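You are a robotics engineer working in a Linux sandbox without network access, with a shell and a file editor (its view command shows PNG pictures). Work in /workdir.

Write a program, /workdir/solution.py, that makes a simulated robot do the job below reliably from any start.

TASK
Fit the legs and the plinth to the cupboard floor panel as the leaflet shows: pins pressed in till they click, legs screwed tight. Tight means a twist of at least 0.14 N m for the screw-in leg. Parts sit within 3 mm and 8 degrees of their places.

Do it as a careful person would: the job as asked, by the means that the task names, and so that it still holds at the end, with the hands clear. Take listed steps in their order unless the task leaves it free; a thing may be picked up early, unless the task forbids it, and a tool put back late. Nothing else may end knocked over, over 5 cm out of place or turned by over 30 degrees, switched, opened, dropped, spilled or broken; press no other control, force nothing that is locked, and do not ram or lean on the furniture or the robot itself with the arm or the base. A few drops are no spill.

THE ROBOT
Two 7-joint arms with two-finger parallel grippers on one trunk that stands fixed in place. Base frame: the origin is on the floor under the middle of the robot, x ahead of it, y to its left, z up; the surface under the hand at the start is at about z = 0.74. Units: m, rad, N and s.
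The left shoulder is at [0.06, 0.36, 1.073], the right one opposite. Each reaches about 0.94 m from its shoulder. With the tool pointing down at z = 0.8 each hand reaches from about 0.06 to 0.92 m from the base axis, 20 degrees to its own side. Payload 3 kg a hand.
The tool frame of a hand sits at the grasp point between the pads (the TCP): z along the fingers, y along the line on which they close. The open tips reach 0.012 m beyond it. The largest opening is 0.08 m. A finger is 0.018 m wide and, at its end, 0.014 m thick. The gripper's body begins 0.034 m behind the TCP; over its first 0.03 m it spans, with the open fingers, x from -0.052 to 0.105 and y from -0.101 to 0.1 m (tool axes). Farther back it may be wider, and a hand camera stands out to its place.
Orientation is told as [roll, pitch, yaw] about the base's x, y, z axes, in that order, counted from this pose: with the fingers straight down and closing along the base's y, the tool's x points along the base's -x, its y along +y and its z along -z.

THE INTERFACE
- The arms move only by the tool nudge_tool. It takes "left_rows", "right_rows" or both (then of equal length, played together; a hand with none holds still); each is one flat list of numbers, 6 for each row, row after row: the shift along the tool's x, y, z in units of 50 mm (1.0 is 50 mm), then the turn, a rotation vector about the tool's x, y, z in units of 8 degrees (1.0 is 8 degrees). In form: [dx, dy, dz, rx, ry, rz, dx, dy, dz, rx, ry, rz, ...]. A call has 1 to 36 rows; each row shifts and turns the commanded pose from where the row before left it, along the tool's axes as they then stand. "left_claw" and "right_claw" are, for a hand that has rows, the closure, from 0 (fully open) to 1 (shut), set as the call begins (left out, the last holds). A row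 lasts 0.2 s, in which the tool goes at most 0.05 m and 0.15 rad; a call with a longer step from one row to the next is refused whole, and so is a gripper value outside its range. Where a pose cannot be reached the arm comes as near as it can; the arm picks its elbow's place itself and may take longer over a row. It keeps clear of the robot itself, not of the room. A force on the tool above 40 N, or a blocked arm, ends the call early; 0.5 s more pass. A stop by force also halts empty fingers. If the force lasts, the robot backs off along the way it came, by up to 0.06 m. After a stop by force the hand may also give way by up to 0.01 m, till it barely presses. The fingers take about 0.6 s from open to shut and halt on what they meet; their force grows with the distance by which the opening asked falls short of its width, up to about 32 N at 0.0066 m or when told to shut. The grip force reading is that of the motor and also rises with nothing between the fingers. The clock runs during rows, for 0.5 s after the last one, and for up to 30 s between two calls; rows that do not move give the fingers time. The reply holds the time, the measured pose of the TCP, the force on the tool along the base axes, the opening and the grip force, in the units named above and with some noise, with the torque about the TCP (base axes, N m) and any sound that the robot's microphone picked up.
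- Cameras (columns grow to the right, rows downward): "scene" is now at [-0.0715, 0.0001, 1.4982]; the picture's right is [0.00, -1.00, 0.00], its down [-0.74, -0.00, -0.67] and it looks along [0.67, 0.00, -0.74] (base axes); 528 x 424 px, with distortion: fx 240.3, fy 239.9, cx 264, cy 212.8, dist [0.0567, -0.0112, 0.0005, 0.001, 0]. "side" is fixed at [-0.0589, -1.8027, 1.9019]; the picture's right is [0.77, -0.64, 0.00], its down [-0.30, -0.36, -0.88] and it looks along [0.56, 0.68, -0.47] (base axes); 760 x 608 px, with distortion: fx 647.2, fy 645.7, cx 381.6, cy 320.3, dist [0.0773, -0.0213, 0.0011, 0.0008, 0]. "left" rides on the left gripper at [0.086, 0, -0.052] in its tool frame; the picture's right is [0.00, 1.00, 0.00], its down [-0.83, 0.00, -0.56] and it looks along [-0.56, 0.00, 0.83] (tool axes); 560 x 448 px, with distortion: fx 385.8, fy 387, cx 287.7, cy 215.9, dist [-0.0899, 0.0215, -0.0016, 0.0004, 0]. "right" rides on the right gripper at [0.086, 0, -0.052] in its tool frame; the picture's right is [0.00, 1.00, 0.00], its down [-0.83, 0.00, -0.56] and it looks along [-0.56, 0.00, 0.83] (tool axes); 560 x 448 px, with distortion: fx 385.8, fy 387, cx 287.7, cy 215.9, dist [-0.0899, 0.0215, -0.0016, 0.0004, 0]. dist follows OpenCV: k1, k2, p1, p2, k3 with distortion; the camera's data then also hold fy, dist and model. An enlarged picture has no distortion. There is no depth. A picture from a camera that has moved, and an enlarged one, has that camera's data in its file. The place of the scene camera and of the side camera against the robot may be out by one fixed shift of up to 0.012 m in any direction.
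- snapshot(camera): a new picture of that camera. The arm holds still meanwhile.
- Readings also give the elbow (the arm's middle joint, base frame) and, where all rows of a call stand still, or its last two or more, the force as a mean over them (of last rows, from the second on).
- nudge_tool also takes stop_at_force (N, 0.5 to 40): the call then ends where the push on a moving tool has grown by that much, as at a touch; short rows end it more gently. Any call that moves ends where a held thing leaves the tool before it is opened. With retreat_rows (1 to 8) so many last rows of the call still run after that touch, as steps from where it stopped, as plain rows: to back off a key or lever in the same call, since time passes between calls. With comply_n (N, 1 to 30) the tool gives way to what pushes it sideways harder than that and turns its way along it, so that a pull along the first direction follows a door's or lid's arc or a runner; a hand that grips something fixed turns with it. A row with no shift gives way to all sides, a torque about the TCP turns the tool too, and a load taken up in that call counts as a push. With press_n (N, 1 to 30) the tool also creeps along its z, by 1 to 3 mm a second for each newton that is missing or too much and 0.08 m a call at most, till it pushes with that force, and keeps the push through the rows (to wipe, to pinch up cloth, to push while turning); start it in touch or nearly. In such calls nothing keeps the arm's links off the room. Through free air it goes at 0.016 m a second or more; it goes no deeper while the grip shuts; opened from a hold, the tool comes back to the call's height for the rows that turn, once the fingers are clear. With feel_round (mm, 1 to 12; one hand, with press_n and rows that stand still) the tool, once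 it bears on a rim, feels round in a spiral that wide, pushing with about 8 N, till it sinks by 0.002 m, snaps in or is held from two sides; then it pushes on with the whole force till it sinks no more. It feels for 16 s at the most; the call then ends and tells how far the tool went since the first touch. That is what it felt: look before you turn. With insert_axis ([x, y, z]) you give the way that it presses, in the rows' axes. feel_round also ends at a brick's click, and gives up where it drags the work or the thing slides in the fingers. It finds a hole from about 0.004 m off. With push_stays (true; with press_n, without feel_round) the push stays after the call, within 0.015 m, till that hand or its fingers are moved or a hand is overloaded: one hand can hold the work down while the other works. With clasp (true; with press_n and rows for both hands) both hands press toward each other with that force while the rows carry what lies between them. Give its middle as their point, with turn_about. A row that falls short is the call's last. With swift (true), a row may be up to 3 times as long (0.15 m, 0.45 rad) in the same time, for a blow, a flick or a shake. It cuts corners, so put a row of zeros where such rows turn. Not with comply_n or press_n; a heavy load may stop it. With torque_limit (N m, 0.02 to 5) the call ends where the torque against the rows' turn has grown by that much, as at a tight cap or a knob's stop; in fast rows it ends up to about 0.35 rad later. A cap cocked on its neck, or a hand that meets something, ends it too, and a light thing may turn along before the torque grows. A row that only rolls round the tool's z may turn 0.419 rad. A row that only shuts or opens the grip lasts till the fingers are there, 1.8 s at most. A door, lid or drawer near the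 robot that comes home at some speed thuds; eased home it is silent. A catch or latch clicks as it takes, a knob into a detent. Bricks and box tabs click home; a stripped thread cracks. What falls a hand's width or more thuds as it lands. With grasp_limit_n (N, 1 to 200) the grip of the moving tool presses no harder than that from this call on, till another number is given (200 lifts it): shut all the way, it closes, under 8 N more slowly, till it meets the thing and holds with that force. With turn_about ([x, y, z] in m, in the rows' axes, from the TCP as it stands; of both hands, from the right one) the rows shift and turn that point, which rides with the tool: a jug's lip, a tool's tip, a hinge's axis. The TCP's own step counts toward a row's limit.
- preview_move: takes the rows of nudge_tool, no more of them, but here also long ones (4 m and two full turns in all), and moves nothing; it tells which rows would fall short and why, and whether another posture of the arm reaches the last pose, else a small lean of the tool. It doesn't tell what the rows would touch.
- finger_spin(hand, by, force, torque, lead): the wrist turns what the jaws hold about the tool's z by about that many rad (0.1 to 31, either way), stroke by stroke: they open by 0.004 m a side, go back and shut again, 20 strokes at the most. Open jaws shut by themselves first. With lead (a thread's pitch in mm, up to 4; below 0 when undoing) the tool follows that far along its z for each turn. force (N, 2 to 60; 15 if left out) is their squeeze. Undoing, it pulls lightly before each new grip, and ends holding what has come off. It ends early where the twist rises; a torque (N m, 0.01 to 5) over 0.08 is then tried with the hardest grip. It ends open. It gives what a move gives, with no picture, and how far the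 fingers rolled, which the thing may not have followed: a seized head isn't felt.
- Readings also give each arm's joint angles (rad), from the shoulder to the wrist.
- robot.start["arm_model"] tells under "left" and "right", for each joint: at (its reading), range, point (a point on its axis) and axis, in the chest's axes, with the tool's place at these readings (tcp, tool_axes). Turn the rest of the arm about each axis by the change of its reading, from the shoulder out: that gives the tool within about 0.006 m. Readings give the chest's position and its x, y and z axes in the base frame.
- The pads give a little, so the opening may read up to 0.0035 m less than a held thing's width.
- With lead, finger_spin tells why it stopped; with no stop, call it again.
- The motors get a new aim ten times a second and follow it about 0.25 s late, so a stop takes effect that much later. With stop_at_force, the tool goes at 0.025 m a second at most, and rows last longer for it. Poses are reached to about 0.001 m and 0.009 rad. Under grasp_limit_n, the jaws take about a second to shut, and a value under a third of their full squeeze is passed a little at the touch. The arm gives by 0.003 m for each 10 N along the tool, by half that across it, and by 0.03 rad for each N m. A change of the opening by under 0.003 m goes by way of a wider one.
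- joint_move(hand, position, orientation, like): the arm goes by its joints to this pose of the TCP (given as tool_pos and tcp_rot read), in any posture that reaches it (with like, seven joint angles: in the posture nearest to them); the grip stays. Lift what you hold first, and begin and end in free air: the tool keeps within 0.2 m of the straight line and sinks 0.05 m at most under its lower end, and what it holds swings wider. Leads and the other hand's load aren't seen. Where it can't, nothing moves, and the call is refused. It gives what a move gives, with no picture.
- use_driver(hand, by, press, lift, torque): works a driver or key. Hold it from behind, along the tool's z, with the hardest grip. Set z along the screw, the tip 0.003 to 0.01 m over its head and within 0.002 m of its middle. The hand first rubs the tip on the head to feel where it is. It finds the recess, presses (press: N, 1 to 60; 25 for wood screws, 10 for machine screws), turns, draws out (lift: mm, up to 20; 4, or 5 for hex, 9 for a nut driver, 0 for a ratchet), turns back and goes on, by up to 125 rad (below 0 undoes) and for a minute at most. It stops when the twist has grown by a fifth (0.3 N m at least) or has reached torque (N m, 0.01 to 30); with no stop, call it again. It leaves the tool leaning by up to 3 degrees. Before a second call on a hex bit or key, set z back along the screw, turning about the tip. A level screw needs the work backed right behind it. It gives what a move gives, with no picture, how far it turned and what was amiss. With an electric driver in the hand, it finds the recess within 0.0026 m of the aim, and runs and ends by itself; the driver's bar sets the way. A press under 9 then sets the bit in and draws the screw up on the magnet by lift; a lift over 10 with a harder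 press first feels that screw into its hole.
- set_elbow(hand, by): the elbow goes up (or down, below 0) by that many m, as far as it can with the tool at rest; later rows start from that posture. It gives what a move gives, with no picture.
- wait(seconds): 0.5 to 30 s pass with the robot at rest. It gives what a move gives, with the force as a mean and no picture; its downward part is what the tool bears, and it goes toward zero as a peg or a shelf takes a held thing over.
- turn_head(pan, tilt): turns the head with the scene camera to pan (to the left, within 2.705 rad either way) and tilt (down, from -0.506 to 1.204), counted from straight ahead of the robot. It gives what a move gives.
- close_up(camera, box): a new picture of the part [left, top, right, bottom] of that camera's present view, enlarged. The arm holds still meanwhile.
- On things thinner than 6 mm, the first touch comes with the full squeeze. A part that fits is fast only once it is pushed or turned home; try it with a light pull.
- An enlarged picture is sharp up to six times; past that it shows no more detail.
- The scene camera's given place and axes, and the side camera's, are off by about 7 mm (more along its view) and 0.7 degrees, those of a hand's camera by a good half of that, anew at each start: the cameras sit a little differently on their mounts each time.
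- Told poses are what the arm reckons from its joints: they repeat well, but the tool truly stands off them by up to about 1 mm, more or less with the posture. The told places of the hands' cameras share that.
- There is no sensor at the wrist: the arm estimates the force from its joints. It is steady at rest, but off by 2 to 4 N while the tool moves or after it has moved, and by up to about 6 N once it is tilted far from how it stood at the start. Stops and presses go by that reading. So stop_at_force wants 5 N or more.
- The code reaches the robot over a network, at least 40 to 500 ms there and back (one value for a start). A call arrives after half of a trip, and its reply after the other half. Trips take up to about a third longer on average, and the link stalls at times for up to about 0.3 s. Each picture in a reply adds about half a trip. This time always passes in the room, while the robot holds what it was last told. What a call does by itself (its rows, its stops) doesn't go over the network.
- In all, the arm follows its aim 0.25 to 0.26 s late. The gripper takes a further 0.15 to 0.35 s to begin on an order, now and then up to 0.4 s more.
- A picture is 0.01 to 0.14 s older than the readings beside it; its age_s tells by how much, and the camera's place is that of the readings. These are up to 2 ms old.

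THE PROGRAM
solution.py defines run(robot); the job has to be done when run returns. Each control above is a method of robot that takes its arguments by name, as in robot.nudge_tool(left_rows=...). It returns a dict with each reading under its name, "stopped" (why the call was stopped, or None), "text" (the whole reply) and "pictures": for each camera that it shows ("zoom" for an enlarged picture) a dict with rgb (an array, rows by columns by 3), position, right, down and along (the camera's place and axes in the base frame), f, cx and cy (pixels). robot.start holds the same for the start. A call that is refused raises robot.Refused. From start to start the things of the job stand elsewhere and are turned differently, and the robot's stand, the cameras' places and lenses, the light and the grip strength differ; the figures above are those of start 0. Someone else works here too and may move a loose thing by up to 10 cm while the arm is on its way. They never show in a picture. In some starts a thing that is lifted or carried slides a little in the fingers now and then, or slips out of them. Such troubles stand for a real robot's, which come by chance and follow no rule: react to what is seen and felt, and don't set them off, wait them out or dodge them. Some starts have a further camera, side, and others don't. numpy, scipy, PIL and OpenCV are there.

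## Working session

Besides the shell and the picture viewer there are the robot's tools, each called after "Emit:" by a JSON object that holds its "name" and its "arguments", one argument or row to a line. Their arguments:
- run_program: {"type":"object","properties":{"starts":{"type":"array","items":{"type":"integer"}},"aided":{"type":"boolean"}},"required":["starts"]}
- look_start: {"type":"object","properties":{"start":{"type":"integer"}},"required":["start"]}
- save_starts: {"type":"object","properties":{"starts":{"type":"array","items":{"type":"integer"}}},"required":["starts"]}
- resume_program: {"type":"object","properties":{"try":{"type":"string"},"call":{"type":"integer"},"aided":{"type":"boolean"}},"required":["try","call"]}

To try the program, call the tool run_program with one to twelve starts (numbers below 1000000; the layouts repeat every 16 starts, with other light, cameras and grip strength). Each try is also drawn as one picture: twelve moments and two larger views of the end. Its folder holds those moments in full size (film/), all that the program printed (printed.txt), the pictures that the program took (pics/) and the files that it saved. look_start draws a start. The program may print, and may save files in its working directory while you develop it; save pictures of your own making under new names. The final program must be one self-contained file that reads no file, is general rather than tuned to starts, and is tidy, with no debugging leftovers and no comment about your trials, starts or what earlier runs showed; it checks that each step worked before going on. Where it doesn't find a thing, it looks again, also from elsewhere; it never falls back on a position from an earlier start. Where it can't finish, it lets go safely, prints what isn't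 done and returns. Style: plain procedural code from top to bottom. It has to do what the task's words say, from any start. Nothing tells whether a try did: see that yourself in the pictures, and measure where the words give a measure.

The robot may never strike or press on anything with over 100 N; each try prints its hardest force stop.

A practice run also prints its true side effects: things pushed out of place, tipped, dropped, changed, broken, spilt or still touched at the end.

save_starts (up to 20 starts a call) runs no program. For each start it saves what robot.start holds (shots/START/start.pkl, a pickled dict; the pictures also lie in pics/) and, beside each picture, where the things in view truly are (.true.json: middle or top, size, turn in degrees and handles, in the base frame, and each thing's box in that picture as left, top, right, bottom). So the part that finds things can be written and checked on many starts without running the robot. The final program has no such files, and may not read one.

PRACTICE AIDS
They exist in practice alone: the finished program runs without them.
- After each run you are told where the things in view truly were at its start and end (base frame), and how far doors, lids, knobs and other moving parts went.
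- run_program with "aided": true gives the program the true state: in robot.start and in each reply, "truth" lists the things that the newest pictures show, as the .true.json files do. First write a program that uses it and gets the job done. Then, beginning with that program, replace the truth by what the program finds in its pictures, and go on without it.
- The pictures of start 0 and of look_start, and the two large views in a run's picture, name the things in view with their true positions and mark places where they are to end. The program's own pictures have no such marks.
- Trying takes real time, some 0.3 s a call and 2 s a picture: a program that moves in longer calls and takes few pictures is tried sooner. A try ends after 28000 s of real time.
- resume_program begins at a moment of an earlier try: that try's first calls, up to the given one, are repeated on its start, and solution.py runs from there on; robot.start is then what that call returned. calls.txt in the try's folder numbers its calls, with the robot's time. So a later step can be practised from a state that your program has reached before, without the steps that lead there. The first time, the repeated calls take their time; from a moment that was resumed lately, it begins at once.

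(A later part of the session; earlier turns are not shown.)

```bash
cd /workdir; cat src/i_move.py src/j_survey.py; cat dev/trace.py
```

```text
# ---------------------------------------------------------------- moving about and looking (bench frame)

class Setback(Exception):
    """A step didn't work out; the things concerned have to be looked at again."""


def tool_of(arm):
    return inverse(arm.bench) @ arm.tool


def aim_of(arm):
    return inverse(arm.bench) @ arm.aim


def move(arm, stops, step=0.045, opening=None, **options):
    claw = None if opening is None else 1 - opening / 0.08
    return follow(arm, reach_path(arm, [arm.bench @ T for T in stops], step), claw, **options)


def stay(arm, rows=1, opening=None, **options):
    return follow(arm, [arm.aim] * rows, None if opening is None else 1 - opening / 0.08, **options)


def ease_of(arm, tools):
    return solve_joints(arm, arm.bench @ tools)[1]


def travel(world, arm, target, opening=None):
    """Take the hand, with what it holds, up, across and down to a pose; no higher than the things in between ask."""
    for other in world.arms:
        if other is not arm and not other.resting and not other.held:
            rest(world, other)
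    arm.resting = False
    heights = widened(heights_with(world, [t for t in world.things if t is not arm.held]), 12 * MM)
    cloud = hand_cloud(max(arm.opening, opening or 0))
    if arm.held:
        cloud = np.vstack([cloud, carry(arm.grip, arm.held.kind.skin[::5])])
    for _ in range(3):
        here = aim_of(arm)
        for level in min(here[2, 3], target[2, 3]) + np.arange(0, 0.3, 0.025):
            stops = [shifted(T, UP * max(level - T[2, 3], 0)) for T in (here, target)]
            across = reach_path(Record(**{**vars(arm), "aim": arm.bench @ stops[0]}), [arm.bench @ stops[1]], 0.02)
            if sunk(heights, inverse(arm.bench) @ np.array([arm.bench @ stops[0]] + across), cloud).max() < -12 * MM:
                break
        reply = move(arm, stops + [target], opening=opening)
        if reply["stopped"]:
            raise Setback("the %s hand was stopped on its way: %s" % (arm.hand, reply["stopped"]))
        arm.aim = arm.tool
        distance, angle = pose_gap(tool_of(arm), target)
        if distance < 4 * MM and angle < 0.04:
            return
    raise Setback("the %s hand doesn't reach its aim" % arm.hand)


def rest(world, arm):
    """Put the hand away, high at its own side."""
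    side = 0.42 if arm.hand == "left" else -0.42
    target = inverse(arm.bench) @ pose([0.35, side, 1.05]) @ DOWNWARD
    here = aim_of(arm)
    move(arm, [shifted(here, UP * max(0.2 - here[2, 3], 0)), target])
    arm.aim, arm.resting = arm.tool, True


def picture(arm, place=None, size=None):
    """A picture from the hand's camera without distortion: the whole view, or a part of that size round a place."""
    rows, columns = arm.picture["rgb"].shape[:2]
    box = np.array([0, 0, columns, rows], float)
    if place is not None:
        q = carry(inverse(tool_of(arm) @ arm.lens @ arm.mount), place)
        half = box[2:] / 2 * np.clip(arm.picture["f"] * size / max(q[2], 0.03) / rows, 1 / 6, 1)
        middle = arm.picture["f"] * q[:2] / max(q[2], 0.03) + [arm.picture["cx"], arm.picture["cy"]]
        middle = np.clip(middle, half, box[2:] - half)
        box = np.r_[middle - half, middle + half]
    return make_view(arm, arm.robot.close_up(camera=arm.hand, box=[float(b) for b in box])["pictures"]["zoom"])


def look(world, arms, place, distance, yaw, lean):
    """A whole view of a place, from as near to that side (yaw) and that lean from the vertical as an arm can."""
    ways = [(abs(dy) + 2 * abs(dl), turn(2, yaw + dy) @ turn(1, 34 * DEG - lean - dl) @ DOWNWARD)
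            for dy in np.arange(-12, 12) * 15 * DEG for dl in np.arange(-1, 4) * 9 * DEG]
    heights, choices = widened(heights_with(world, world.things), 20 * MM), []
    for arm in arms:
        tools = np.array([shifted(T, place - (T @ arm.lens)[:3, 3] - distance * (T @ arm.lens)[:3, 2]) for _, T in ways])
        good = (ease_of(arm, tools) > 0.12) & (sunk(heights, tools, hand_cloud(0.08)) < -20 * MM)
        choices += [(ways[i][0] + 0.5 * arm.resting, arm, tools[i]) for i in np.flatnonzero(good)]
    if not choices:
        return []
    _, arm, tool = min(choices, key=lambda c: c[0])
    travel(world, arm, tool, opening=0.08)
    return [picture(arm)]


# ---------------------------------------------------------------- keeping track of the parts

def find_bench(world):
    """Look for the panel on the table in front of the robot; it gives the bench frame."""
    for x, y in ((0.6, 0.05), (0.6, 0.25), (0.6, -0.15), (0.45, 0.05), (0.72, 0.05)):
        for arm in world.arms:
            arm.bench = pose([x, y, 0.74 - TABLE])
        for view in look(world, world.arms[:1], np.zeros(3), 0.42, -100 * DEG, 0):
            T, fit = locate_panel(view, 0.0)
            if fit > 0.6:
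                for arm in world.arms:
                    arm.bench = arm.bench @ T
                return
    raise Setback("the panel isn't to be seen")


def survey(world, twist=0):
    """Views of the whole bench; each hand takes the panel and its own side, from all round."""
    views = []
    for arm, side in zip(world.arms, (1, -1)):
        stations = [(0, 40 * side, 420, -100 * side, 0)] + [(-40 * side, 0, 310, yaw, 34) for yaw in (-160, -90, 0, 90)[::side]]
        stations += [(-130, 0, 330, 0, 0) if side > 0 else (210, 0, 330, -160, 0)]
        stations += [(x, 260 * side, 330, yaw, 22) for x, way in ((150, 1), (-100, -1)) for yaw in (-150, -30, 90)[::way]]
        for x, y, distance, yaw, lean in stations:
            views += look(world, [arm], np.array([x, y, 0]) * MM, distance * MM, yaw * DEG + twist, lean * DEG)
    return views


def missing(world, kind):
    return kind.count - sum(t.kind is kind for t in world.things)


def take_stock(world, views, area=WORK_AREA):
    """Add the missing parts that these views show. Tells whether all are known now."""
    for kinds in ([PLINTH], [LEG, SOCKET], [CLIP], [PIN]):
        found = find_parts(world, kinds, views, area) if views and any(missing(world, k) for k in kinds) else []
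        for kind in kinds:
            world.things += [t for t in found if t.kind is kind][:missing(world, kind)]
    return not any(missing(world, kind) for kind in KINDS)


def forget(world, thing, place=None):
    """Strike a part off the list, and note where to look for it."""
    world.things = [t for t in world.things if t is not thing]
    world.trails.append(centre_of(thing) if place is None else place)


def review(world, views):
    """Forget the loose parts that these views should show, but don't."""
    for thing in [t for t in world.things if not t.fitted]:
        others = [t for t in world.things if t is not thing]
        windows = windows_on(centre_of(thing), max(1.6 * thing.kind.radius, 40 * MM), thing.kind.colour, views, others)
        alike, shown = likeness(thing.kind, thing.pose, windows) if windows else (0, 0)
        if shown > 0.5 and alike < 0.3:
            forget(world, thing)


def search(world):
    """Look from several sides for the parts that have been lost sight of."""
    while world.trails:
        place, views = np.clip(world.trails[0], WORK_AREA.lo, WORK_AREA.hi) * [1, 1, 0], []
        area = Record(lo=np.maximum(place - 0.14, WORK_AREA.lo), hi=np.minimum(place + 0.14, WORK_AREA.hi))
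        for ways in (((-150, 22), (-30, 22), (90, 22)), ((30, 34), (-90, 5), (150, 34))):
            for yaw, lean in ways:
                views += look(world, world.arms, place, 0.3, yaw * DEG, lean * DEG)
            review(world, views)
            if take_stock(world, views, area):
                world.trails = []
                return
        world.trails = [p for p in world.trails if np.linalg.norm((p - world.trails[0])[:2]) > 30 * MM]


def refit(world, thing, T, views, frame, spreads, reaches=(4, 2.5, 1.5, 1, 0.7)):
    """The part's pose in fresh views, near where it is thought to be, and a grade for how well it shows there."""
    kind, viewers = thing.kind, [v.arm for v in views]
    others = [t for t in world.things if t is not thing]
    others += [Record(kind=hand_shape(a.opening), pose=tool_of(a)) for a in world.arms
               if not a.resting and any(a is not viewer for viewer in viewers)]
    screens = screens_near(others, carry(T, kind.middle), kind.radius) + [(JIG, np.eye(4))]
    T, edges = fit_pose(kind, T, views, reaches, screens, firmness(T, frame, spreads))
    windows = windows_on(carry(T, kind.middle), max(1.6 * kind.radius, 30 * MM), kind.colour, views, others)
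    return T, (edges + likeness(kind, T, windows)[0]) / 2 if windows else 0.0


def confirm(world, thing, T, views):
    """Note the part's exact pose from fresh views; if it isn't there, it has to be looked for."""
    spreads = (3, 3, 0.7, 0.5, 0.5, 5) if T[2, 2] > 0.999 else (3, 3, 1.5, 2, 2, 5)
    T, grade = refit(world, thing, T, views, pose(carry(T, thing.kind.middle)), spreads)
    if grade < 0.55:
        forget(world, thing)
        raise Setback("a %s isn't where it was" % thing.kind.name)
    thing.pose = T
    return T




# ================================================================ development tracing
import pickle, time, os, io, traceback
np.set_printoptions(precision=1, suppress=True, linewidth=220)
OUT = open('log.txt', 'w'); STATE = Record(calls=0, world=None, robot=None, t0=time.time(), pics=0, step=0, last=None)
os.makedirs('dbg', exist_ok=True)
def say(*a): print(*a, file=OUT, flush=True)
def P(T): return '(%.1f,%.1f,%.1f t%.1f y%.1f)' % (*(T[:3, 3] * 1000), angle_between(abs(T[2, 2]) * UP + T[:3, 2] * [1, 1, 0], UP) / DEG, heading(T) / DEG)
def D(A, B): return str(pose_step(inverse(A) @ B) / np.repeat([MM, DEG], 3))
class Proxy:
    def __init__(s, robot): s.r = robot; s.start = robot.start; s.Refused = robot.Refused
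    def __getattr__(s, name):
        def call(**kw):
            r = getattr(s.r, name)(**kw); STATE.calls += 1; STATE.last = r
            if name == 'close_up': return r
            hand = kw.get('hand') or ('left' if 'left_rows' in kw else 'right')
            odd = [l[:200] for l in r['text'].split('\n') if l and not l.startswith(('left_', 'right_', 'chest', 'head ', 'time', 'truth', 'left joints', 'right joints'))]
            opts = {k.replace(hand + '_', ''): (len(v) // 6 if 'rows' in k else round(v, 2) if isinstance(v, float) else v) for k, v in kw.items() if k not in ('hand', 'insert_axis')}
            w = STATE.world; arm = w and w.arms[hand == 'right']
            where = P(inverse(arm.bench) @ told_tool(r, hand)) if arm else ''
            say('    #%d %.0fs' % (STATE.calls, r['time']), hand[0], name[:6], ' '.join('%s=%s' % kv for kv in opts.items()), where, 'F', np.array(r[hand + '_wrist_force']), 'o%.1f' % (r[hand + '_opening'] * 1000), ' | '.join(odd))
            return r
        return call
class Pk(pickle.Pickler):
    def persistent_id(s, o):
        if isinstance(o, Proxy): return 'robot'
        if isinstance(o, Record) and any(o is k for k in KINDS): return o.name
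        if isinstance(o, dict) and STATE.world and o is STATE.world.grasps: return 'grasps'
class Uk(pickle.Unpickler):
    def persistent_load(s, n): return STATE.robot if n == 'robot' else grasp_tables() if n == 'grasps' else {k.name: k for k in KINDS}[n]
def draw(v, items, name):
    im = (255 * (v.rgb[..., ::-1] / 255.) ** (1 / 1.4)).astype(np.uint8)
    for n, (shape, T) in enumerate(items):
        p, w = visible_edges(shape, (inverse(T) @ v.camera)[:3, 3])
        for u in project(v, carry(T, p)):
            if 0 <= u[0] < im.shape[1] - 2 and 0 <= u[1] < im.shape[0] - 2: im[int(u[1] + .5):int(u[1] + 2.5), int(u[0] + .5):int(u[0] + 2.5)] = [(0, 255, 255), (255, 0, 255)][n]
    cv2.imwrite('dbg/%s.jpg' % name, im)
def wrap(name, before=None, after=None):
    f = globals()[name]
    def g(*a, **k):
        if before: before(*a, **k)
        r = f(*a, **k)
        if after: after(r, *a, **k)
        return r
    globals()[name] = g
def a_refit(r, world, thing, T, views, frame, spreads, *x):
    say('  refit', thing.kind.name, 'grade %.2f' % r[1], P(r[0]), 'moved', pose_step(inverse(frame) @ r[0] @ inverse(T) @ frame) / np.repeat([MM, DEG], 3))
    for i, v in list(enumerate(views))[-2:]:
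        if not hasattr(v, 'tag'): v.tag = '%03d_%s%d' % (STATE.calls, thing.kind.name, i)
        if r[1] > getattr(v, 'best', -9) or thing is not v.arm.held: v.best = r[1]; draw(v, [(thing.kind, r[0])], v.tag)
    if r[1] < 0.6:
        with open('dbg/%03d_refit.pkl' % STATE.calls, 'wb') as f: Pk(f).dump((world, thing, T, [Record(**{**vars(v), 'tones': None}) for v in views], frame, spreads))
wrap('refit', None, a_refit)
def a_route(r, world, things, goals, spare=()):
    if len(spare): return
    if r is None: return say('ROUTE none', [(t.kind.name, P(t.pose)) for t in things])
    G = world.grasps[r.thing.kind.name]
    say('ROUTE', r.thing.kind.name, P(r.thing.pose), r.arm.hand, 'c%.1f' % r.cost, 'tool', P(r.start @ G.approach[r.grasp]), 'mis%d w%d' % (angle_between(-G.tool[r.grasp][:3, 2], UP) / DEG, G.width[r.grasp] * 1000), 'HAND' * (r.meeting is not None), 'PARK' * (r.goal is None), '->', P(r.target), 'real %.0f cpu %.0f' % (time.time() - STATE.t0, time.process_time()))
wrap('next_route', None, a_route)
def b_adv(world, kind, goals):
    with open('dbg/state%03d.pkl' % STATE.calls, 'wb') as f: Pk(f).dump(world)
    say('STATE', STATE.calls)
wrap('advance', b_adv)
wrap('find_bench', lambda w: setattr(STATE, 'world', w))
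wrap('calibrate', None, lambda r, arm, v: say('CAL', arm.hand, round(r, 2), pose_step(arm.mount) * 1000, P(arm.bench)))
wrap('take_stock', None, lambda r, w, *a: say('STOCK', r, ' '.join('%s%s%.2f' % (t.kind.name[:2], P(t.pose), t.grade) for t in w.things if not t.fitted and not hasattr(t, 'told') and not setattr(t, 'told', 1))))
wrap('forget', lambda w, t, *a: say('FORGET', t.kind.name, P(t.pose)))
wrap('check_grip', None, lambda r, w, arm, *a: say('  grip', pose_step(arm.grip @ DOWNWARD)[:3] * 1000, 'axis', arm.grip[:3, 2] * 100))
wrap('insert', None, lambda r, w, arm, T: say('INSERT', r))
wrap('press', None, lambda r, arm, *a, **k: say('  held at', P(held_pose(arm))))
wrap('seated', None, lambda r, kind, T, goal: say('SEATED', r, kind.name, D(goal, T)))
_init = Setback.__init__
Setback.__init__ = lambda s, *a: (say('SETBACK', *a), Exception.__init__(s, *a))[1]
_run = run
def run(robot):
    STATE.robot = Proxy(robot)
    try:
        if 'arm_model' in robot.start and robot.start['time'] < 0.5: _run(STATE.robot)
        else:
            path = open('/workdir/dev/resume.txt').read().strip()
            STATE.world = world = Uk(open(path, 'rb')).load(); STATE.calls = int(path[-7:-4])
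            assemble(world)
    except Exception:
        say('CRASH', traceback.format_exc()); print('CRASH')
    say('END real %.0f cpu %.0f calls %d' % (time.time() - STATE.t0, time.process_time(), STATE.calls))
```

```bash
cd /workdir; cat src/k_plan.py
```

```text
# ---------------------------------------------------------------- grasps, and the choice of the next move

AZIMUTHS = np.arange(36) * 10 * DEG
SLACK = 7 * MM
STANDOFF = 45 * MM
MIRROR = np.array([1, -1, 1])


def back(by):
    return pose([0, 0, -by])


def holds(kind, tool, width):
    """Whether both pads, and nothing else of the hand, meet the part, and the hand can get there."""
    skin = carry(inverse(tool), kind.skin)
    skin = skin[np.linalg.norm(skin, axis=1) < 0.12]
    pinched = skin[(abs(skin[:, 0]) < 8 * MM) & (abs(skin[:, 2] - 1.5 * MM) < 8.5 * MM), 1]
    if len(pinched) < 4 or min(pinched.max(), -pinched.min()) < width / 2 - 1.2 * MM:
        return False
    skin = skin[::3]
    return shape_gap(hand_shape(width), skin).min() > -0.8 * MM and \
        shape_gap(hand_shape(width + SLACK), np.vstack([skin + UP * k * 8 * MM for k in range(4)])).min() > 1.5 * MM


def make_grasps(kind, grips):
    """A table of grasps, in rows of 36 azimuths, as poses of the tool in the part's frame.

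    A grip names a point and a width (mm), tilts about the closing line (degrees), insets (mm, the first is the best),
    a cost, and up to which tilt the part can be fitted from it; None if it serves to pass the part to the other hand.
    The plinth may also be tipped as the fingers close.
    """
    rows = []
    for point, width, tilts, insets, cost, fitting in grips:
        for tilt in tilts:
            for rank, inset in enumerate(insets):
                tools = [pose(np.array(point) * MM) @ turn(2, a) @ turn(1, tilt * DEG) @ DOWNWARD @ back(inset * MM)
                         for a in AZIMUTHS]
                valid = np.resize([holds(kind, T, width * MM) for T in (tools[:1] if kind.round else tools)], 36)
                askew = min(abs(tilt) % 90, -abs(tilt) % 90) / (45 if kind is PLINTH else 20)
                unseen = 0.3 * (np.cos(AZIMUTHS - np.pi * (kind is SOCKET)) < 0.3) * (kind in (SOCKET, CLIP))
                for tip in (0, -8, 8, -15, 15) if kind is PLINTH else (0,):
                    edge = pose([-16 * MM * (tip < 0), 0, 0])
                    costs = np.where(valid, cost + askew + 0.5 * rank + unseen + abs(tip) / 5, np.inf)
                    rows += [(T, edge @ turn(1, tip * DEG) @ inverse(edge) @ T, width * MM,
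                              width * MM + SLACK + abs(tip) * 3.6 * MM, c, fitting is not None and abs(tilt) <= fitting,
                              fitting is None and not 0 < tilt < 120)
                             for T, c in zip(tools, costs) if valid.any()]
    names = ("tool", "approach", "width", "opening", "cost", "fits", "passes")
    return Record(**{name: np.array(column) for name, column in zip(names, zip(*rows))})


def grasp_tables():
    around, near, across = range(-165, 181, 15), range(-45, 46, 15), (-105, -90, -75, 75, 90, 105)
    below = range(120, 241, 30)
    return {kind.name: make_grasps(kind, grips) for kind, grips in (
        (SOCKET, [((0, 0, 26), 38, range(-90, 91, 15), (2, 7), 0, 30),
                  ((0, 0, 2), 55.6, below, (4,), 1, None), ((0, 0, -3), 55.6, across, (2,), 1, None)]),
        (PIN, [((0, 0, 8), 13.9, around, (5.5, 8, 10, 11.5), 0, 30), ((0, 0, -11), 7.6, around, (6.5, 8.5), 0.3, None)]
         + [((0, 0, z), 13.9, across, (7, 9), 0.5, -1) for z in (3, -1, -4)]),
        (CLIP, [((0, 0, 6.6), 47.4, near, (7.5, 10, 12.5), 0, 30), ((-36, 0, 6.6), 17.8, near, (7.5, 10, 12.5), 1, 30),
                ((-11.4, 0, 6.6), 69.2, near, (7.5, 10, 12.5), 1.5, -1)]),
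        (LEG, [((0, 0, 61.3), 54.2, range(-90, 91, 15), (0.7, 5), 0, 0), ((0, 0, 22), 31.8, across, (2,), 0.5, None),
               ((0, 0, -11), 21, below, (2,), 1, None)]),
        (PLINTH, [((-8, 0, 89), 16, range(-40, 41, 10), (0,), 0, 40)]))}


def make_room(world, without):
    """Height maps for planning, with a bit for the owner of each cell: first all that is fixed, then each loose part."""
    others = [t for t in world.things if t is not without]
    loose, bare = [t for t in others if not t.fitted], Record(ground=np.full_like(world.ground, TABLE))
    fixed = heights_with(world, [t for t in others if t.fitted])
    layers = np.array([widened(fixed, CELL)] + [widened(heights_with(bare, [t]), 2 * CELL) for t in loose])
    heights = layers.max(axis=0)
    return Record(loose=loose, fixed=fixed, heights=heights, roomy=widened(heights, 3 * CELL),
                  owner=(1 << layers.argmax(axis=0)).astype(np.int32))


def crowding(room, points):
    """For each cloud of points: a cost for its closeness to other things, and the bits of the loose parts in its way."""
    index, level = cells(points), points[..., 2] - 1.2 * MM
    met = np.bitwise_or.reduce(room.owner.take(index) * (room.heights.take(index) > level), axis=1)
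    cost = (room.roomy.take(index) > level).any(axis=1) + 5 * (met & 1)
    return np.where((room.fixed.take(index) > level).any(axis=1), np.inf, cost), met >> 1


def hand_points(tools, openings):
    """The hand's surface at many poses, and a little way back from them."""
    tools = tools.astype(np.float32)
    parts = [(FINGER_CLOUD, 0.5), (FINGER_CLOUD * MIRROR, -0.5), (BODY_CLOUD, 0)]
    points = np.hstack([cloud.astype(np.float32) @ tools[:, :3, :3].transpose(0, 2, 1)
                        + (tools[:, :3, 3] + side * openings[:, None].astype(np.float32) * tools[:, :3, 1])[:, None]
                        for cloud, side in parts])
    return np.hstack([points, points[:, ::3] - np.float32(STANDOFF) * tools[:, None, :3, 2]])


def pose_costs(world, room, tools, openings, wanted):
    """For each arm, what it costs to stand at each of the wanted tool poses; and the loose parts in the way."""
    costs, blockers = np.full((2, len(tools)), np.inf), np.zeros(len(tools), np.int32)
    lean = np.arccos(np.clip(-tools[:, 2, 2], -1, 1))
    chosen = np.flatnonzero(wanted & (lean < 62 * DEG))
    if len(chosen):
        cost, blockers[chosen] = crowding(room, hand_points(tools[chosen], openings[chosen]))
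        chosen, cost = chosen[cost < np.inf], cost[cost < np.inf]
    for k, arm in enumerate(world.arms if len(chosen) else []):
        across = (2 * k - 1) * carry(arm.bench, tools[chosen, :3, 3])[:, 1]
        ease = ease_of(arm, tools[chosen])
        costs[k, chosen] = np.where((ease > 0) & (across < 0.27), cost + 0.7 * lean[chosen]
                                    + 4 * np.maximum(0.25 - ease, 0) + 3 * np.maximum(across + 0.1, 0), np.inf)
    return costs, blockers


def named(room, bits):
    return [t for k, t in enumerate(room.loose) if bits >> k & 1]


def clearing_cost(room, bits):
    return sum((7 if t.kind is PLINTH else 5) * (bits >> k & 1) for k, t in enumerate(room.loose))


def goal_costs(world, room, kind, goal):
    """For each arm and grasp: the cost of fitting the part, the parts in the way, and the turn of a round part."""
    grasps = world.grasps[kind.name]
    costs, blockers = pose_costs(world, room, goal @ grasps.tool, grasps.width + SLACK, grasps.fits & (grasps.cost < np.inf))
    blockers = blockers | crowding(room, carry(goal, kind.skin[::3])[None])[1]
    eyes = (goal @ grasps.tool @ world.arms[0].lens)[:, None, :3, 3]
    sight = goal[:3, 3] + np.linspace(0.15, 0.5, 8)[:, None] * (eyes - goal[:3, 3])
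    unseen = (room.fixed.take(cells(sight)) > sight[..., 2]).any(axis=1) * (kind is PIN)
    costs, used = costs + clearing_cost(room, blockers) + 2.5 * unseen, np.tile(np.arange(len(blockers)), (2, 1))
    if kind.round:
        used = (costs.reshape(2, -1, 36).argmin(axis=2) + used[:, ::36]).repeat(36, axis=1)
    turns = (used - np.arange(len(blockers))) * 10 * DEG
    return Record(goal=goal, cost=np.take_along_axis(costs, used, axis=1), blockers=blockers[used], turn=turns)


def headroom(blocked):
    """The heights that parked parts must stay under: within the work area, and clear of the hand on blocked routes."""
    depths = np.where(footprint(WORK_AREA), np.float32(-1), np.float32(1))
    for route in blocked:
        points = carry(route.tools[0], hand_cloud(0.08)), carry(route.tools[1], hand_cloud(0.08))
        np.maximum.at(depths.reshape(-1), cells(np.vstack(points)), -np.vstack(points)[:, 2])
    return -widened(depths, 18 * MM)


def parkings(world, room, thing, attitude, blocked):
    """Poses in which the part would rest in that attitude on a level spot, out of the way; the best first."""
    kind, level = thing.kind, np.where(HOLLOW | footprint(CLUTTER), np.float32(-1), world.ground)
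    skin = carry(attitude, kind.skin - kind.middle * [1, 1, 0])
    foot = skin[(skin[:, 2] < skin[:, 2].min() + 1 * MM) & (np.linalg.norm(skin[:, :2], axis=1) < 70 * MM)]
    spots = np.stack(np.meshgrid(np.arange(-160, 250, 20), np.arange(-340, 330, 20), 0), -1).reshape(-1, 3) * MM
    spots[:, 2] = level.take(cells(spots)) - skin[:, 2].min()
    poses = np.tile([turn(2, yaw) for yaw in AZIMUTHS[::3]], (len(spots), 1, 1))
    poses[:, :3, 3] = spots.repeat(12, axis=0)
    skin, foot, flip = skin[::len(skin) // 150 + 1], foot[::len(foot) // 30 + 1], [[1], [1], [-1], [1]]
    poses = poses[(poses[:, 2, 3] > -0.1) & (sunk(widened(-level, 8 * MM), poses * flip, foot) < 1.5 * MM)]
    poses = poses[(sunk(widened(room.heights, 8 * MM), poses, skin) < 0.5 * MM) & (sunk(-headroom(blocked), poses * flip, skin) < 0)]
    points = skin[::4] @ poses[:, :3, :3].transpose(0, 2, 1) + poses[:, None, :3, 3]
    berth = np.where(points[..., 2].max(axis=1) > 48 * MM, 115 * MM, 50 * MM)

    def intrusion(place):
        return np.maximum(1 - np.linalg.norm(points[..., :2] - place[:2], axis=2).min(axis=1) / berth, 0)

    sacred = [np.array(at) * MM for at in SOCKET_HOLES + PIN_HOLES] + [centre_of(route.thing) for route in blocked]
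    cost = (2 * np.linalg.norm(poses[:, :3, 3] - centre_of(thing), axis=1) + 30 * sum(intrusion(p) for p in sacred)
            + sum(4 * intrusion(centre_of(t)) + 2 * (np.linalg.norm(poses[:, :2, 3] - centre_of(t)[:2], axis=1) < 80 * MM)
                  for t in room.loose)
            + 20 * np.maximum(carry(world.arms[0].bench, poses[:, :3, 3])[:, 0] - 0.73, 0))
    best = np.argsort(cost)[:360]
    return Record(poses=poses[best] @ attitude @ pose(-kind.middle * [1, 1, 0]), cost=cost[best])


def spot_costs(world, room, spots, tool, width):
    """For each arm and spot, what it costs to hold the part there with that grasp."""
    count = len(spots.poses)
    costs, blockers = pose_costs(world, room, spots.poses @ tool, np.full(count, width + SLACK), np.ones(count, bool))
    return np.where(blockers, np.inf, costs)


def best_parking(world, room, spots, k, tool, width):
    """The cost and the pose of the best of the spots for that arm with that grasp."""
    costs = spots.cost + spot_costs(world, room, spots, tool, width)[k]
    return (costs.min(), spots.poses[costs.argmin()]) if (costs < np.inf).any() else (np.inf, None)


def hands_apart(first, first_width, second, second_width):
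    """Whether one hand can take over from the other: the second comes in, shuts, and the first backs off."""
    between = [inverse(first @ back(a * MM)) @ second @ back(b * MM) for a, b in ((0, 0), (0, 12), (0, 35), (12, 0), (35, 0))]
    cloud = np.vstack([hand_cloud(second_width + 2 * SLACK), finger_cloud(second_width)])
    return all(min(shape_gap(hand_shape(first_width + slack), carry(T, cloud)).min() for slack in (0, 2 * SLACK)) > 2.4 * MM
               for T in between)


def meeting_pose(world, room, left, right):
    """Where in the air the part is handed over, given the left and the right hand's grasps; or None."""
    across, down = unit(right[:3, 2] - left[:3, 2]), right[:3, 2] + left[:3, 2] + 0.01 * left[:3, 0]
    ahead = unit(np.cross(down, across))
    ways = [(height + 0.08 * (abs(roll) + abs(swing)), pose([-0.03, 0, height]) @ turn(0, swing) @ turn(1, roll)
             @ pose(axes=[ahead, across, np.cross(ahead, across)])) for height in (0.08, 0.13, 0.2)
            for roll in AZIMUTHS[::3] - np.pi for swing in (0, 0.4, -0.4)]
    poses = np.array([T for _, T in sorted(ways, key=lambda w: w[0])])
    good = np.ones(len(poses), bool)
    for arm, grasp in zip(world.arms, (left, right)):
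        for tools in (poses @ grasp, poses @ grasp @ back(0.1)):
            good &= (ease_of(arm, tools) > 0.15) & (sunk(room.roomy, tools, hand_cloud(0.08)) < -15 * MM)
    return poses[good.argmax()] if good.any() else None


def cheapest(costs, count, per_row):
    """Arms and grasps with the lowest costs, no more than so many from one row of the table."""
    chosen = []
    for k, n in zip(*np.unravel_index(np.argsort(costs, axis=None), costs.shape)):
        if costs[k, n] == np.inf or len(chosen) == count:
            break
        if sum(k == j and n // 36 == m // 36 for j, m in chosen) < per_row:
            chosen.append((k, n))
    return chosen


def settled(thing):
    """The part's pose for planning: a round part's frame is turned so that its y axis is level."""
    T = upright(thing.pose) if thing.pose[2, 2] > np.cos(2.5 * DEG) else thing.pose
    return T @ turn(2, np.arctan2(T[2, 1], T[2, 0]) if T[2, 2] < 0.9999 else -heading(T)) if thing.kind.round else T


def misgivings(world, tools):
    """A cost for tool poses that are like one at which a grasp has failed."""
    return sum(3.0 * (np.linalg.norm(tools[:, :3, 3] - T[:3, 3], axis=1) < 20 * MM)
               * (np.minimum(tools[:, :3, 2] @ T[:3, 2], abs(tools[:, :3, 1] @ T[:3, 1])) > np.cos(22 * DEG))
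               for T in world.failed)


def routes(world, thing, goals, blocked, limit):
    """Ways, cheaper than the limit, that take the part to one of the goals or onto a spot from which it is easier."""
    kind, grasps, room, start = thing.kind, world.grasps[thing.kind.name], make_room(world, thing), settled(thing)
    picks, in_way = pose_costs(world, room, start @ grasps.approach, grasps.opening, grasps.cost < np.inf)
    picks = picks + grasps.cost + clearing_cost(room, in_way) + misgivings(world, start @ grasps.approach)
    ends, found = [goal_costs(world, room, kind, goal) for goal in goals], []

    def offer(cost, k, n, target, goal=None, bits=0, meeting=None, second=None):
        if cost < np.inf:
            tools = start @ grasps.approach[n], target @ grasps.tool[n if second is None else second]
            found.append(Record(cost=cost, thing=thing, start=start, arm=world.arms[k], grasp=n, target=target, goal=goal,
                                meeting=meeting, second=second, tools=tools, blockers=named(room, in_way[n] | bits)))

    def worth(cost):
        return cost < min([limit] + [r.cost for r in found])

    # Straight to a goal.
    for end in ends:
        for k, n in cheapest(picks + end.cost, 1, 1):
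            offer(picks[k, n] + end.cost[k, n], k, n, end.goal @ turn(2, end.turn[k, n]), end.goal, end.blockers[k, n])
    rest_of_way = min([end.cost.min() for end in ends], default=0)
    again = 4 * thing.moves + rest_of_way
    if not worth(picks.min() + 3 + rest_of_way):
        return found

    # Onto a spot, standing.
    standing = parkings(world, room, thing, np.eye(4), blocked)
    steep = -grasps.tool[:, 2, 2] > np.cos(62 * DEG)
    for k, n in cheapest(np.where(steep, picks + grasps.tool[:, 2, 2], np.inf), 6, 1):
        if worth(picks[k, n] + 3 + again):
            cost, spot = best_parking(world, room, standing, k, grasps.tool[n], grasps.width[n])
            offer(picks[k, n] + 3 + again + cost, k, n, spot)
    if start[2, 2] > 0.7 or kind in (CLIP, PLINTH):
        return found

    # By way of the other hand.
    for k, n in cheapest(np.where(grasps.passes, picks, np.inf), 6, 2):
        fitting = np.min([end.cost[1 - k] for end in ends], axis=0) if ends else np.where(grasps.fits, 0, np.inf)
        for _, m in cheapest((grasps.cost + fitting)[None], 110, 36)[::2] if worth(picks[k, n] + 4 + rest_of_way) else []:
            if hands_apart(grasps.tool[n], grasps.width[n], grasps.tool[m], grasps.width[m]):
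                meeting = meeting_pose(world, room, *(grasps.tool[[n, m]][::1 - 2 * k]))
                end = min(ends, key=lambda e: e.cost[1 - k, m], default=None)
                if meeting is not None and end:
                    offer(picks[k, n] + 4 + grasps.cost[m] + end.cost[1 - k, m], k, n, end.goal @ turn(2, end.turn[1 - k, m]),
                          end.goal, end.blockers[1 - k, m], meeting, m)
                elif meeting is not None:
                    cost, spot = best_parking(world, room, standing, 1 - k, grasps.tool[m], grasps.width[m])
                    offer(picks[k, n] + 4 + grasps.cost[m] + cost, k, n, spot, None, 0, meeting, m)
                break

    # Onto a spot, lying as it does, where there is room for a grasp from which it can be passed.
    if worth(picks.min() + 9 + again):
        lying = parkings(world, room, thing, pose(axes=start[:3, :3]), blocked)
        m = np.where(grasps.passes, grasps.cost + 5 * (start @ grasps.tool)[:, 2, 2], np.inf).argmin()
        lying.cost += np.minimum(spot_costs(world, room, lying, grasps.tool[m] @ back(2 * MM), grasps.width[m]).min(axis=0), 9)
        for k, n in cheapest(picks, 4, 1):
            cost, spot = best_parking(world, room, lying, k, grasps.tool[n], grasps.width[n])
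            offer(picks[k, n] + 9 + again + cost, k, n, spot)
    return found


def next_route(world, things, goals, blocked=()):
    """The cheapest move for one of these parts, or else the move that takes something out of its way."""
    best = None
    for thing in sorted(things, key=lambda t: -t.pose[2, 2]):
        best = min(routes(world, thing, goals, blocked, best.cost if best else np.inf) + [best] * bool(best),
                   key=lambda r: r.cost, default=None)
    if best and best.blockers:
        blocked = list(blocked) + [best]
        return next_route(world, [t for t in best.blockers if all(t is not r.thing for r in blocked)], [], blocked)
    return best


KINDS = (SOCKET, PIN, CLIP, LEG, PLINTH)
GOALS = [(SOCKET, [pose([x * MM, y * MM, 0]) @ turn(2, np.pi * (x > 0)) for x, y in SOCKET_HOLES]),
         (PIN, [pose([x * MM, y * MM, 4.3 * MM]) for x, y in PIN_HOLES]),
         (CLIP, [pose([x * MM, y * MM, 4.4 * MM]) for x, y in SOCKET_HOLES if x < 0]),
         (LEG, [pose([x * MM, y * MM, 33 * MM]) for x, y in SOCKET_HOLES]),
         (PLINTH, [pose([-111.3 * MM, 0, 0])])]
```

```bash
cd /workdir; cat src/l_hand.py
```

```text
# ---------------------------------------------------------------- taking, passing and putting down

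def other_arm(world, arm):
    return world.arms[arm is world.arms[0]]


def close_view(arm, kind, T):
    return picture(arm, carry(T, kind.middle), 2 * kind.radius + 30 * MM)


def held_pose(arm):
    return tool_of(arm) @ arm.grip


def settle(arm, target):
    """Make up for what a free move has left over."""
    for _ in range(2):
        arm.aim = arm.tool
        distance, angle = pose_gap(tool_of(arm), target)
        if distance > 0.7 * MM or angle > 0.008:
            move(arm, [target], 0.02)
    arm.aim = arm.tool


def keep_hold(world, arm):
    """If the part has left the fingers, it has to be looked for below the hand."""
    if arm.opening < arm.width - 4 * MM:
        thing, arm.held = arm.held, None
        forget(world, thing, tool_of(arm)[:3, 3])
        raise Setback("a %s has slipped out of the %s hand" % (thing.kind.name, arm.hand))


def check_grip(world, arm, more_views=()):
    """See how the part sits in the fingers; it may have slid along the pads or turned between them."""
    keep_hold(world, arm)
    thing, tool, T = arm.held, tool_of(arm), held_pose(arm)
    views = [close_view(arm, thing.kind, T)] + list(more_views)
    best, grade = refit(world, thing, T, views, tool, (0.7, 0.2, 0.7, 0.3, 1, 1), (2.5, 1.5, 1, 0.7))
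    slides = [(0, 0, 0), (0, 6, 0), (5, 0, 0), (-5, 0, 0), (0, 0, 15), (0, 0, -15)][:1 if grade > 0.7 else 6]
    fits = [refit(world, thing, tool @ pose([x * MM, 0, z * MM]) @ turn(1, tilt * DEG) @ arm.grip, views, tool,
                  (5, 0.3, 5, 0.5, 10, 5), (8, 6, 4, 2.5, 1.5, 1, 0.7)) for x, z, tilt in slides]
    best, grade = max([(best, grade + 0.04)] + fits, key=lambda fit: fit[1])
    if grade < 0.45:
        raise Setback("the %s isn't seen properly in the %s hand" % (thing.kind.name, arm.hand))
    arm.grip = inverse(tool) @ best


def close_in(world, arm, thing, T, n):
    """From the standoff, go in with grasp number n and shut the fingers on the part."""
    grasps = world.grasps[thing.kind.name]
    target = T @ grasps.approach[n]
    settle(arm, target @ back(STANDOFF))
    move(arm, [target @ back(8 * MM)], 0.01, stop_at_force=9)
    if pose_gap(tool_of(arm), target @ back(8 * MM))[0] < 2 * MM:
        arm.aim = arm.tool
        move(arm, [target], 0.005, stop_at_force=9)
    if pose_gap(tool_of(arm), target)[0] < 2.5 * MM:
        stay(arm, opening=0)
        if -3.5 * MM < arm.opening - grasps.width[n] < 2 * MM:
            offset = pose_step(inverse(tool_of(arm)) @ target) * [1, 0, 1, 0, 1, 1]
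            arm.held, arm.width, arm.grip = thing, arm.opening, step_pose(offset) @ inverse(grasps.tool[n])
            return
        stay(arm, opening=grasps.opening[n])
    world.failed.append(target)
    move(arm, [target @ back(STANDOFF)], 0.015)
    raise Setback("the %s hand got no hold of a %s" % (arm.hand, thing.kind.name))


def pick_up(world, route):
    arm, thing, n, T = route.arm, route.thing, route.grasp, route.start
    kind, grasps = thing.kind, world.grasps[thing.kind.name]
    standoff = grasps.approach[n] @ back(STANDOFF)
    travel(world, arm, shifted(T @ standoff, 0.07 * UP), grasps.opening[n])
    views = [picture(arm)]
    review(world, views)
    if world.trails:
        raise Setback("something has been moved")
    T = confirm(world, thing, T, views)
    move(arm, [T @ standoff], 0.02)
    T = confirm(world, thing, T, views + [close_view(arm, kind, T)])
    try:
        close_in(world, arm, thing, T, n)
    except Setback:
        forget(world, thing)
        raise
    here = aim_of(arm)
    out = UP if T[2, 2] > 0.995 or kind is PLINTH else -here[:3, 2]
    reply = move(arm, [shifted(here, 32 * MM * out)], 0.008, stop_at_force=16)
    keep_hold(world, arm)
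    if reply["stopped"]:
        world.failed.append(here)
        move(arm, [here], 0.008, stop_at_force=10)
        let_go(arm)
        forget(world, thing)
        raise Setback("a %s doesn't come free" % kind.name)
    move(arm, [shifted(here, 32 * MM * out + 30 * MM * UP)], 0.02)
    check_grip(world, arm)


def hand_over(world, route):
    """Pass the part to the other hand, which takes it in a better way."""
    giver, taker, thing = route.arm, other_arm(world, route.arm), route.thing
    grasps, m = world.grasps[thing.kind.name], route.second
    travel(world, giver, route.meeting @ inverse(giver.grip))
    check_grip(world, giver)
    T = held_pose(giver)
    travel(world, taker, T @ grasps.tool[m] @ back(0.1), grasps.width[m] + 2 * SLACK)
    views = []
    for distance in (0.08, STANDOFF):
        move(taker, [T @ grasps.tool[m] @ back(distance)], 0.02)
        views.append(close_view(taker, thing.kind, T))
        T, grade = refit(world, thing, T, views, T, (2, 2, 2, 1.5, 1.5, 1.5))
    keep_hold(world, giver)
    if grade < 0.45:
        raise Setback("the %s hand doesn't see the %s that it is to take" % (taker.hand, thing.kind.name))
    close_in(world, taker, thing, T, m)
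    let_go(giver, 2 * SLACK)
    move(giver, [aim_of(giver) @ back(0.055)], 0.03)
    rest(world, giver)
    check_grip(world, taker)
    return taker


def let_go(arm, slack=SLACK):
    """Open the fingers a little and draw them back."""
    stay(arm, opening=min(arm.width + slack + 1 * MM, 0.08))
    arm.held, arm.aim = None, arm.tool
    move(arm, [aim_of(arm) @ back(STANDOFF)], 0.012)


def unload(arm, idle):
    """Ease off till the hand barely presses; idle is the force that is read in free air."""
    for _ in range(3):
        if arm.force[2] - idle[2] > 4:
            move(arm, [shifted(aim_of(arm), (arm.force[2] - idle[2] - 2) / 1.9 * MM * UP)])


def hover(world, arm, target, height):
    """Hold the part right over its place, with a fresh look at how it sits in the fingers."""
    above = shifted(target, height * UP)
    travel(world, arm, shifted(above, 8 * MM * UP) @ inverse(arm.grip))
    more_views = []
    if arm.held.kind is PLINTH:
        helper = other_arm(world, arm)
        end = carry(above, [0, 0, 0.03]) + [0, 0.1 if helper.hand == "left" else -0.1, 0]
        more_views = look(world, [helper], end, 0.28, np.sign(end[1]) * -70 * DEG, 48 * DEG)
    check_grip(world, arm, more_views)
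    settle(arm, above @ inverse(arm.grip))
    keep_hold(world, arm)


def set_down(world, arm, spot):
    thing = arm.held
    hover(world, arm, spot, 8 * MM)
    idle = arm.force
    move(arm, [shifted(spot, -2.5 * MM * UP) @ inverse(arm.grip)], 0.003, stop_at_force=5)
    unload(arm, idle)
    thing.pose, thing.moves = held_pose(arm), thing.moves + 1
    let_go(arm)
    confirm(world, thing, spot, [close_view(arm, thing.kind, spot)])


def lay_aside(world, arm):
    """Put the held part down on a free spot: standing if the grip allows it, else as it lay."""
    room = make_room(world, arm.held)
    for attitude in (np.eye(4), pose(axes=arm.held.pose[:3, :3])):
        spots = parkings(world, room, arm.held, attitude, ())
        spot = best_parking(world, room, spots, HANDS.index(arm.hand), inverse(arm.grip), arm.width)[1]
        if spot is not None:
            return set_down(world, arm, spot)
    set_down(world, arm, arm.held.pose)


# ---------------------------------------------------------------- fitting the parts

def rise(arm, target):
    """How high the held part is over its seat."""
    return held_pose(arm)[2, 3] - target[2, 3]


def press(arm, force, path=None, **options):
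    """Push straight down with that force; gives the reply's text."""
    down = [float(x) for x in tool_of(arm)[:3, :3].T @ -UP]
    return follow(arm, path or [arm.aim] * 3, press_n=force, insert_axis=down, **options)["text"]


def insert(world, arm, target):
    """Lower the part into its place, feeling for the hole if it bears on the rim. Tells whether it went home."""
    kind = arm.held.kind
    hover(world, arm, target, kind.entry + 5 * MM)
    idle, seat = arm.force, shifted(target, kind.thread * UP)
    heard = move(arm, [shifted(seat, -3 * MM * UP) @ inverse(arm.grip)], 0.004, stop_at_force=7)["text"]
    for _ in range(3):
        if rise(arm, seat) > 2.5 * MM and "snap" not in heard:
            heard += press(arm, 14, feel_round=4)
            keep_hold(world, arm)
    if rise(arm, seat) < 3.5 * MM and kind.push:
        heard += press(arm, kind.push)
    home = "snap" in heard if kind is PIN else rise(arm, seat) < 2.5 * MM
    unload(arm, idle)
    if not home:
        move(arm, [shifted(aim_of(arm), (kind.entry + 10 * MM - rise(arm, target)) * UP)], 0.008, stop_at_force=20)
    return home


def screw_tight(arm, target):
    """Turn the leg down till the twist rises. Tells whether it is tight."""
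    grasp = swung(tool_of(arm), UP, -UP)
    grasp[:2, 3] = held_pose(arm)[:2, 3]
    if pose_gap(grasp, tool_of(arm))[1] > 1.5 * DEG or pose_gap(grasp, tool_of(arm))[0] > 1 * MM:
        stay(arm, opening=0.07)
        settle(arm, grasp)
    for _ in range(5):
        reply = take_readings(arm, arm.robot.finger_spin(hand=arm.hand, by=12, force=20, torque=0.25, lead=4))
        arm.aim = arm.tool
        if reply["stopped"]:
            return "torque asked for" in reply["text"] and rise(arm, target) < 4 * MM
    return False


def fit(world, arm, route):
    """Put the held part into its place and see that it sits there."""
    thing, target = route.thing, route.target
    if thing.kind is CLIP:
        socket = min((t for t in world.things if t.kind is SOCKET), key=lambda t: pose_gap(t.pose, target)[0])
        target = target @ turn(2, heading(socket.pose))
    if not any(insert(world, arm, target) for _ in range(3)):
        raise Setback("a %s doesn't go into its place" % thing.kind.name)
    firm = thing.kind is not LEG or screw_tight(arm, target)
    thing.pose = held_pose(arm)
    let_go(arm, 2 * SLACK if thing.kind is LEG else SLACK)
    views = [close_view(arm, thing.kind, target)]
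    move(arm, [shifted(aim_of(arm), 0.06 * UP)])
    thing.fitted = firm and seated(thing.kind, confirm(world, thing, target, views + [picture(arm)]), route.goal)
    if not thing.fitted:
        raise Setback("a %s doesn't sit right" % thing.kind.name)


def seated(kind, T, goal):
    distance, angle = mismatch(kind, T, goal)
    return distance < 2.5 * MM and angle < 4 * DEG


# ---------------------------------------------------------------- the job

def open_goals(world, kind, goals):
    return [goal for goal in goals
            if not any(t.fitted and t.kind is kind and mismatch(kind, t.pose, goal)[0] < 10 * MM for t in world.things)]


def recover(world):
    """After a setback: empty the hands with care, and look for what has gone astray."""
    for arm in sorted(world.arms, key=lambda a: a.held is not None):
        take_readings(arm, world.robot.wait(seconds=0.5))
        if arm.held:
            keep_hold(world, arm)
            lay_aside(world, arm)
        elif not arm.resting:
            arm.aim = arm.tool
            move(arm, [aim_of(arm) @ back(STANDOFF)], 0.02)
    search(world)


def advance(world, kind, goals):
    """One move toward the step of the leaflet that is due."""
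    route = next_route(world, [t for t in world.things if t.kind is kind and not t.fitted], goals)
    if route is None:
        return False
    pick_up(world, route)
    arm = route.arm if route.meeting is None else hand_over(world, route)
    if route.goal is None:
        set_down(world, arm, route.target)
    else:
        fit(world, arm, route)
    return True


def set_up(robot):
    """Find the panel, the true places of the cameras, and the parts."""
    world = Record(robot=robot, arms=[make_arm(robot, hand) for hand in HANDS], things=[], trails=[], failed=[],
                   ground=fixed_heights(0.255), grasps=grasp_tables())
    find_bench(world)
    views = survey(world)
    for arm in world.arms:
        if calibrate(arm, [v for v in views if v.arm is arm]) < 0.45:
            raise Setback("the panel's edges aren't seen clearly")
    world.ground = fixed_heights(table_edge(views))
    take_stock(world, views)
    return world


def assemble(world):
    troubled, surveys = False, 0
    for _ in range(70):
        due = [(kind, open_goals(world, kind, goals)) for kind, goals in GOALS if open_goals(world, kind, goals)]
        if not due:
            break
        try:
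            if troubled:
                recover(world)
            troubled = False
            if not advance(world, *due[0]):
                surveys += 1
                if surveys > 2:
                    break
                world.things = [t for t in world.things if t.fitted]
                take_stock(world, survey(world, surveys * 40 * DEG))
        except Setback as setback:
            print("Setback:", setback)
            troubled = True
    for arm in world.arms:
        rest(world, arm)
    for kind, goals in GOALS:
        if open_goals(world, kind, goals):
            print("Not done: %d x %s" % (len(open_goals(world, kind, goals)), kind.name))


def run(robot):
    assemble(set_up(robot))
```

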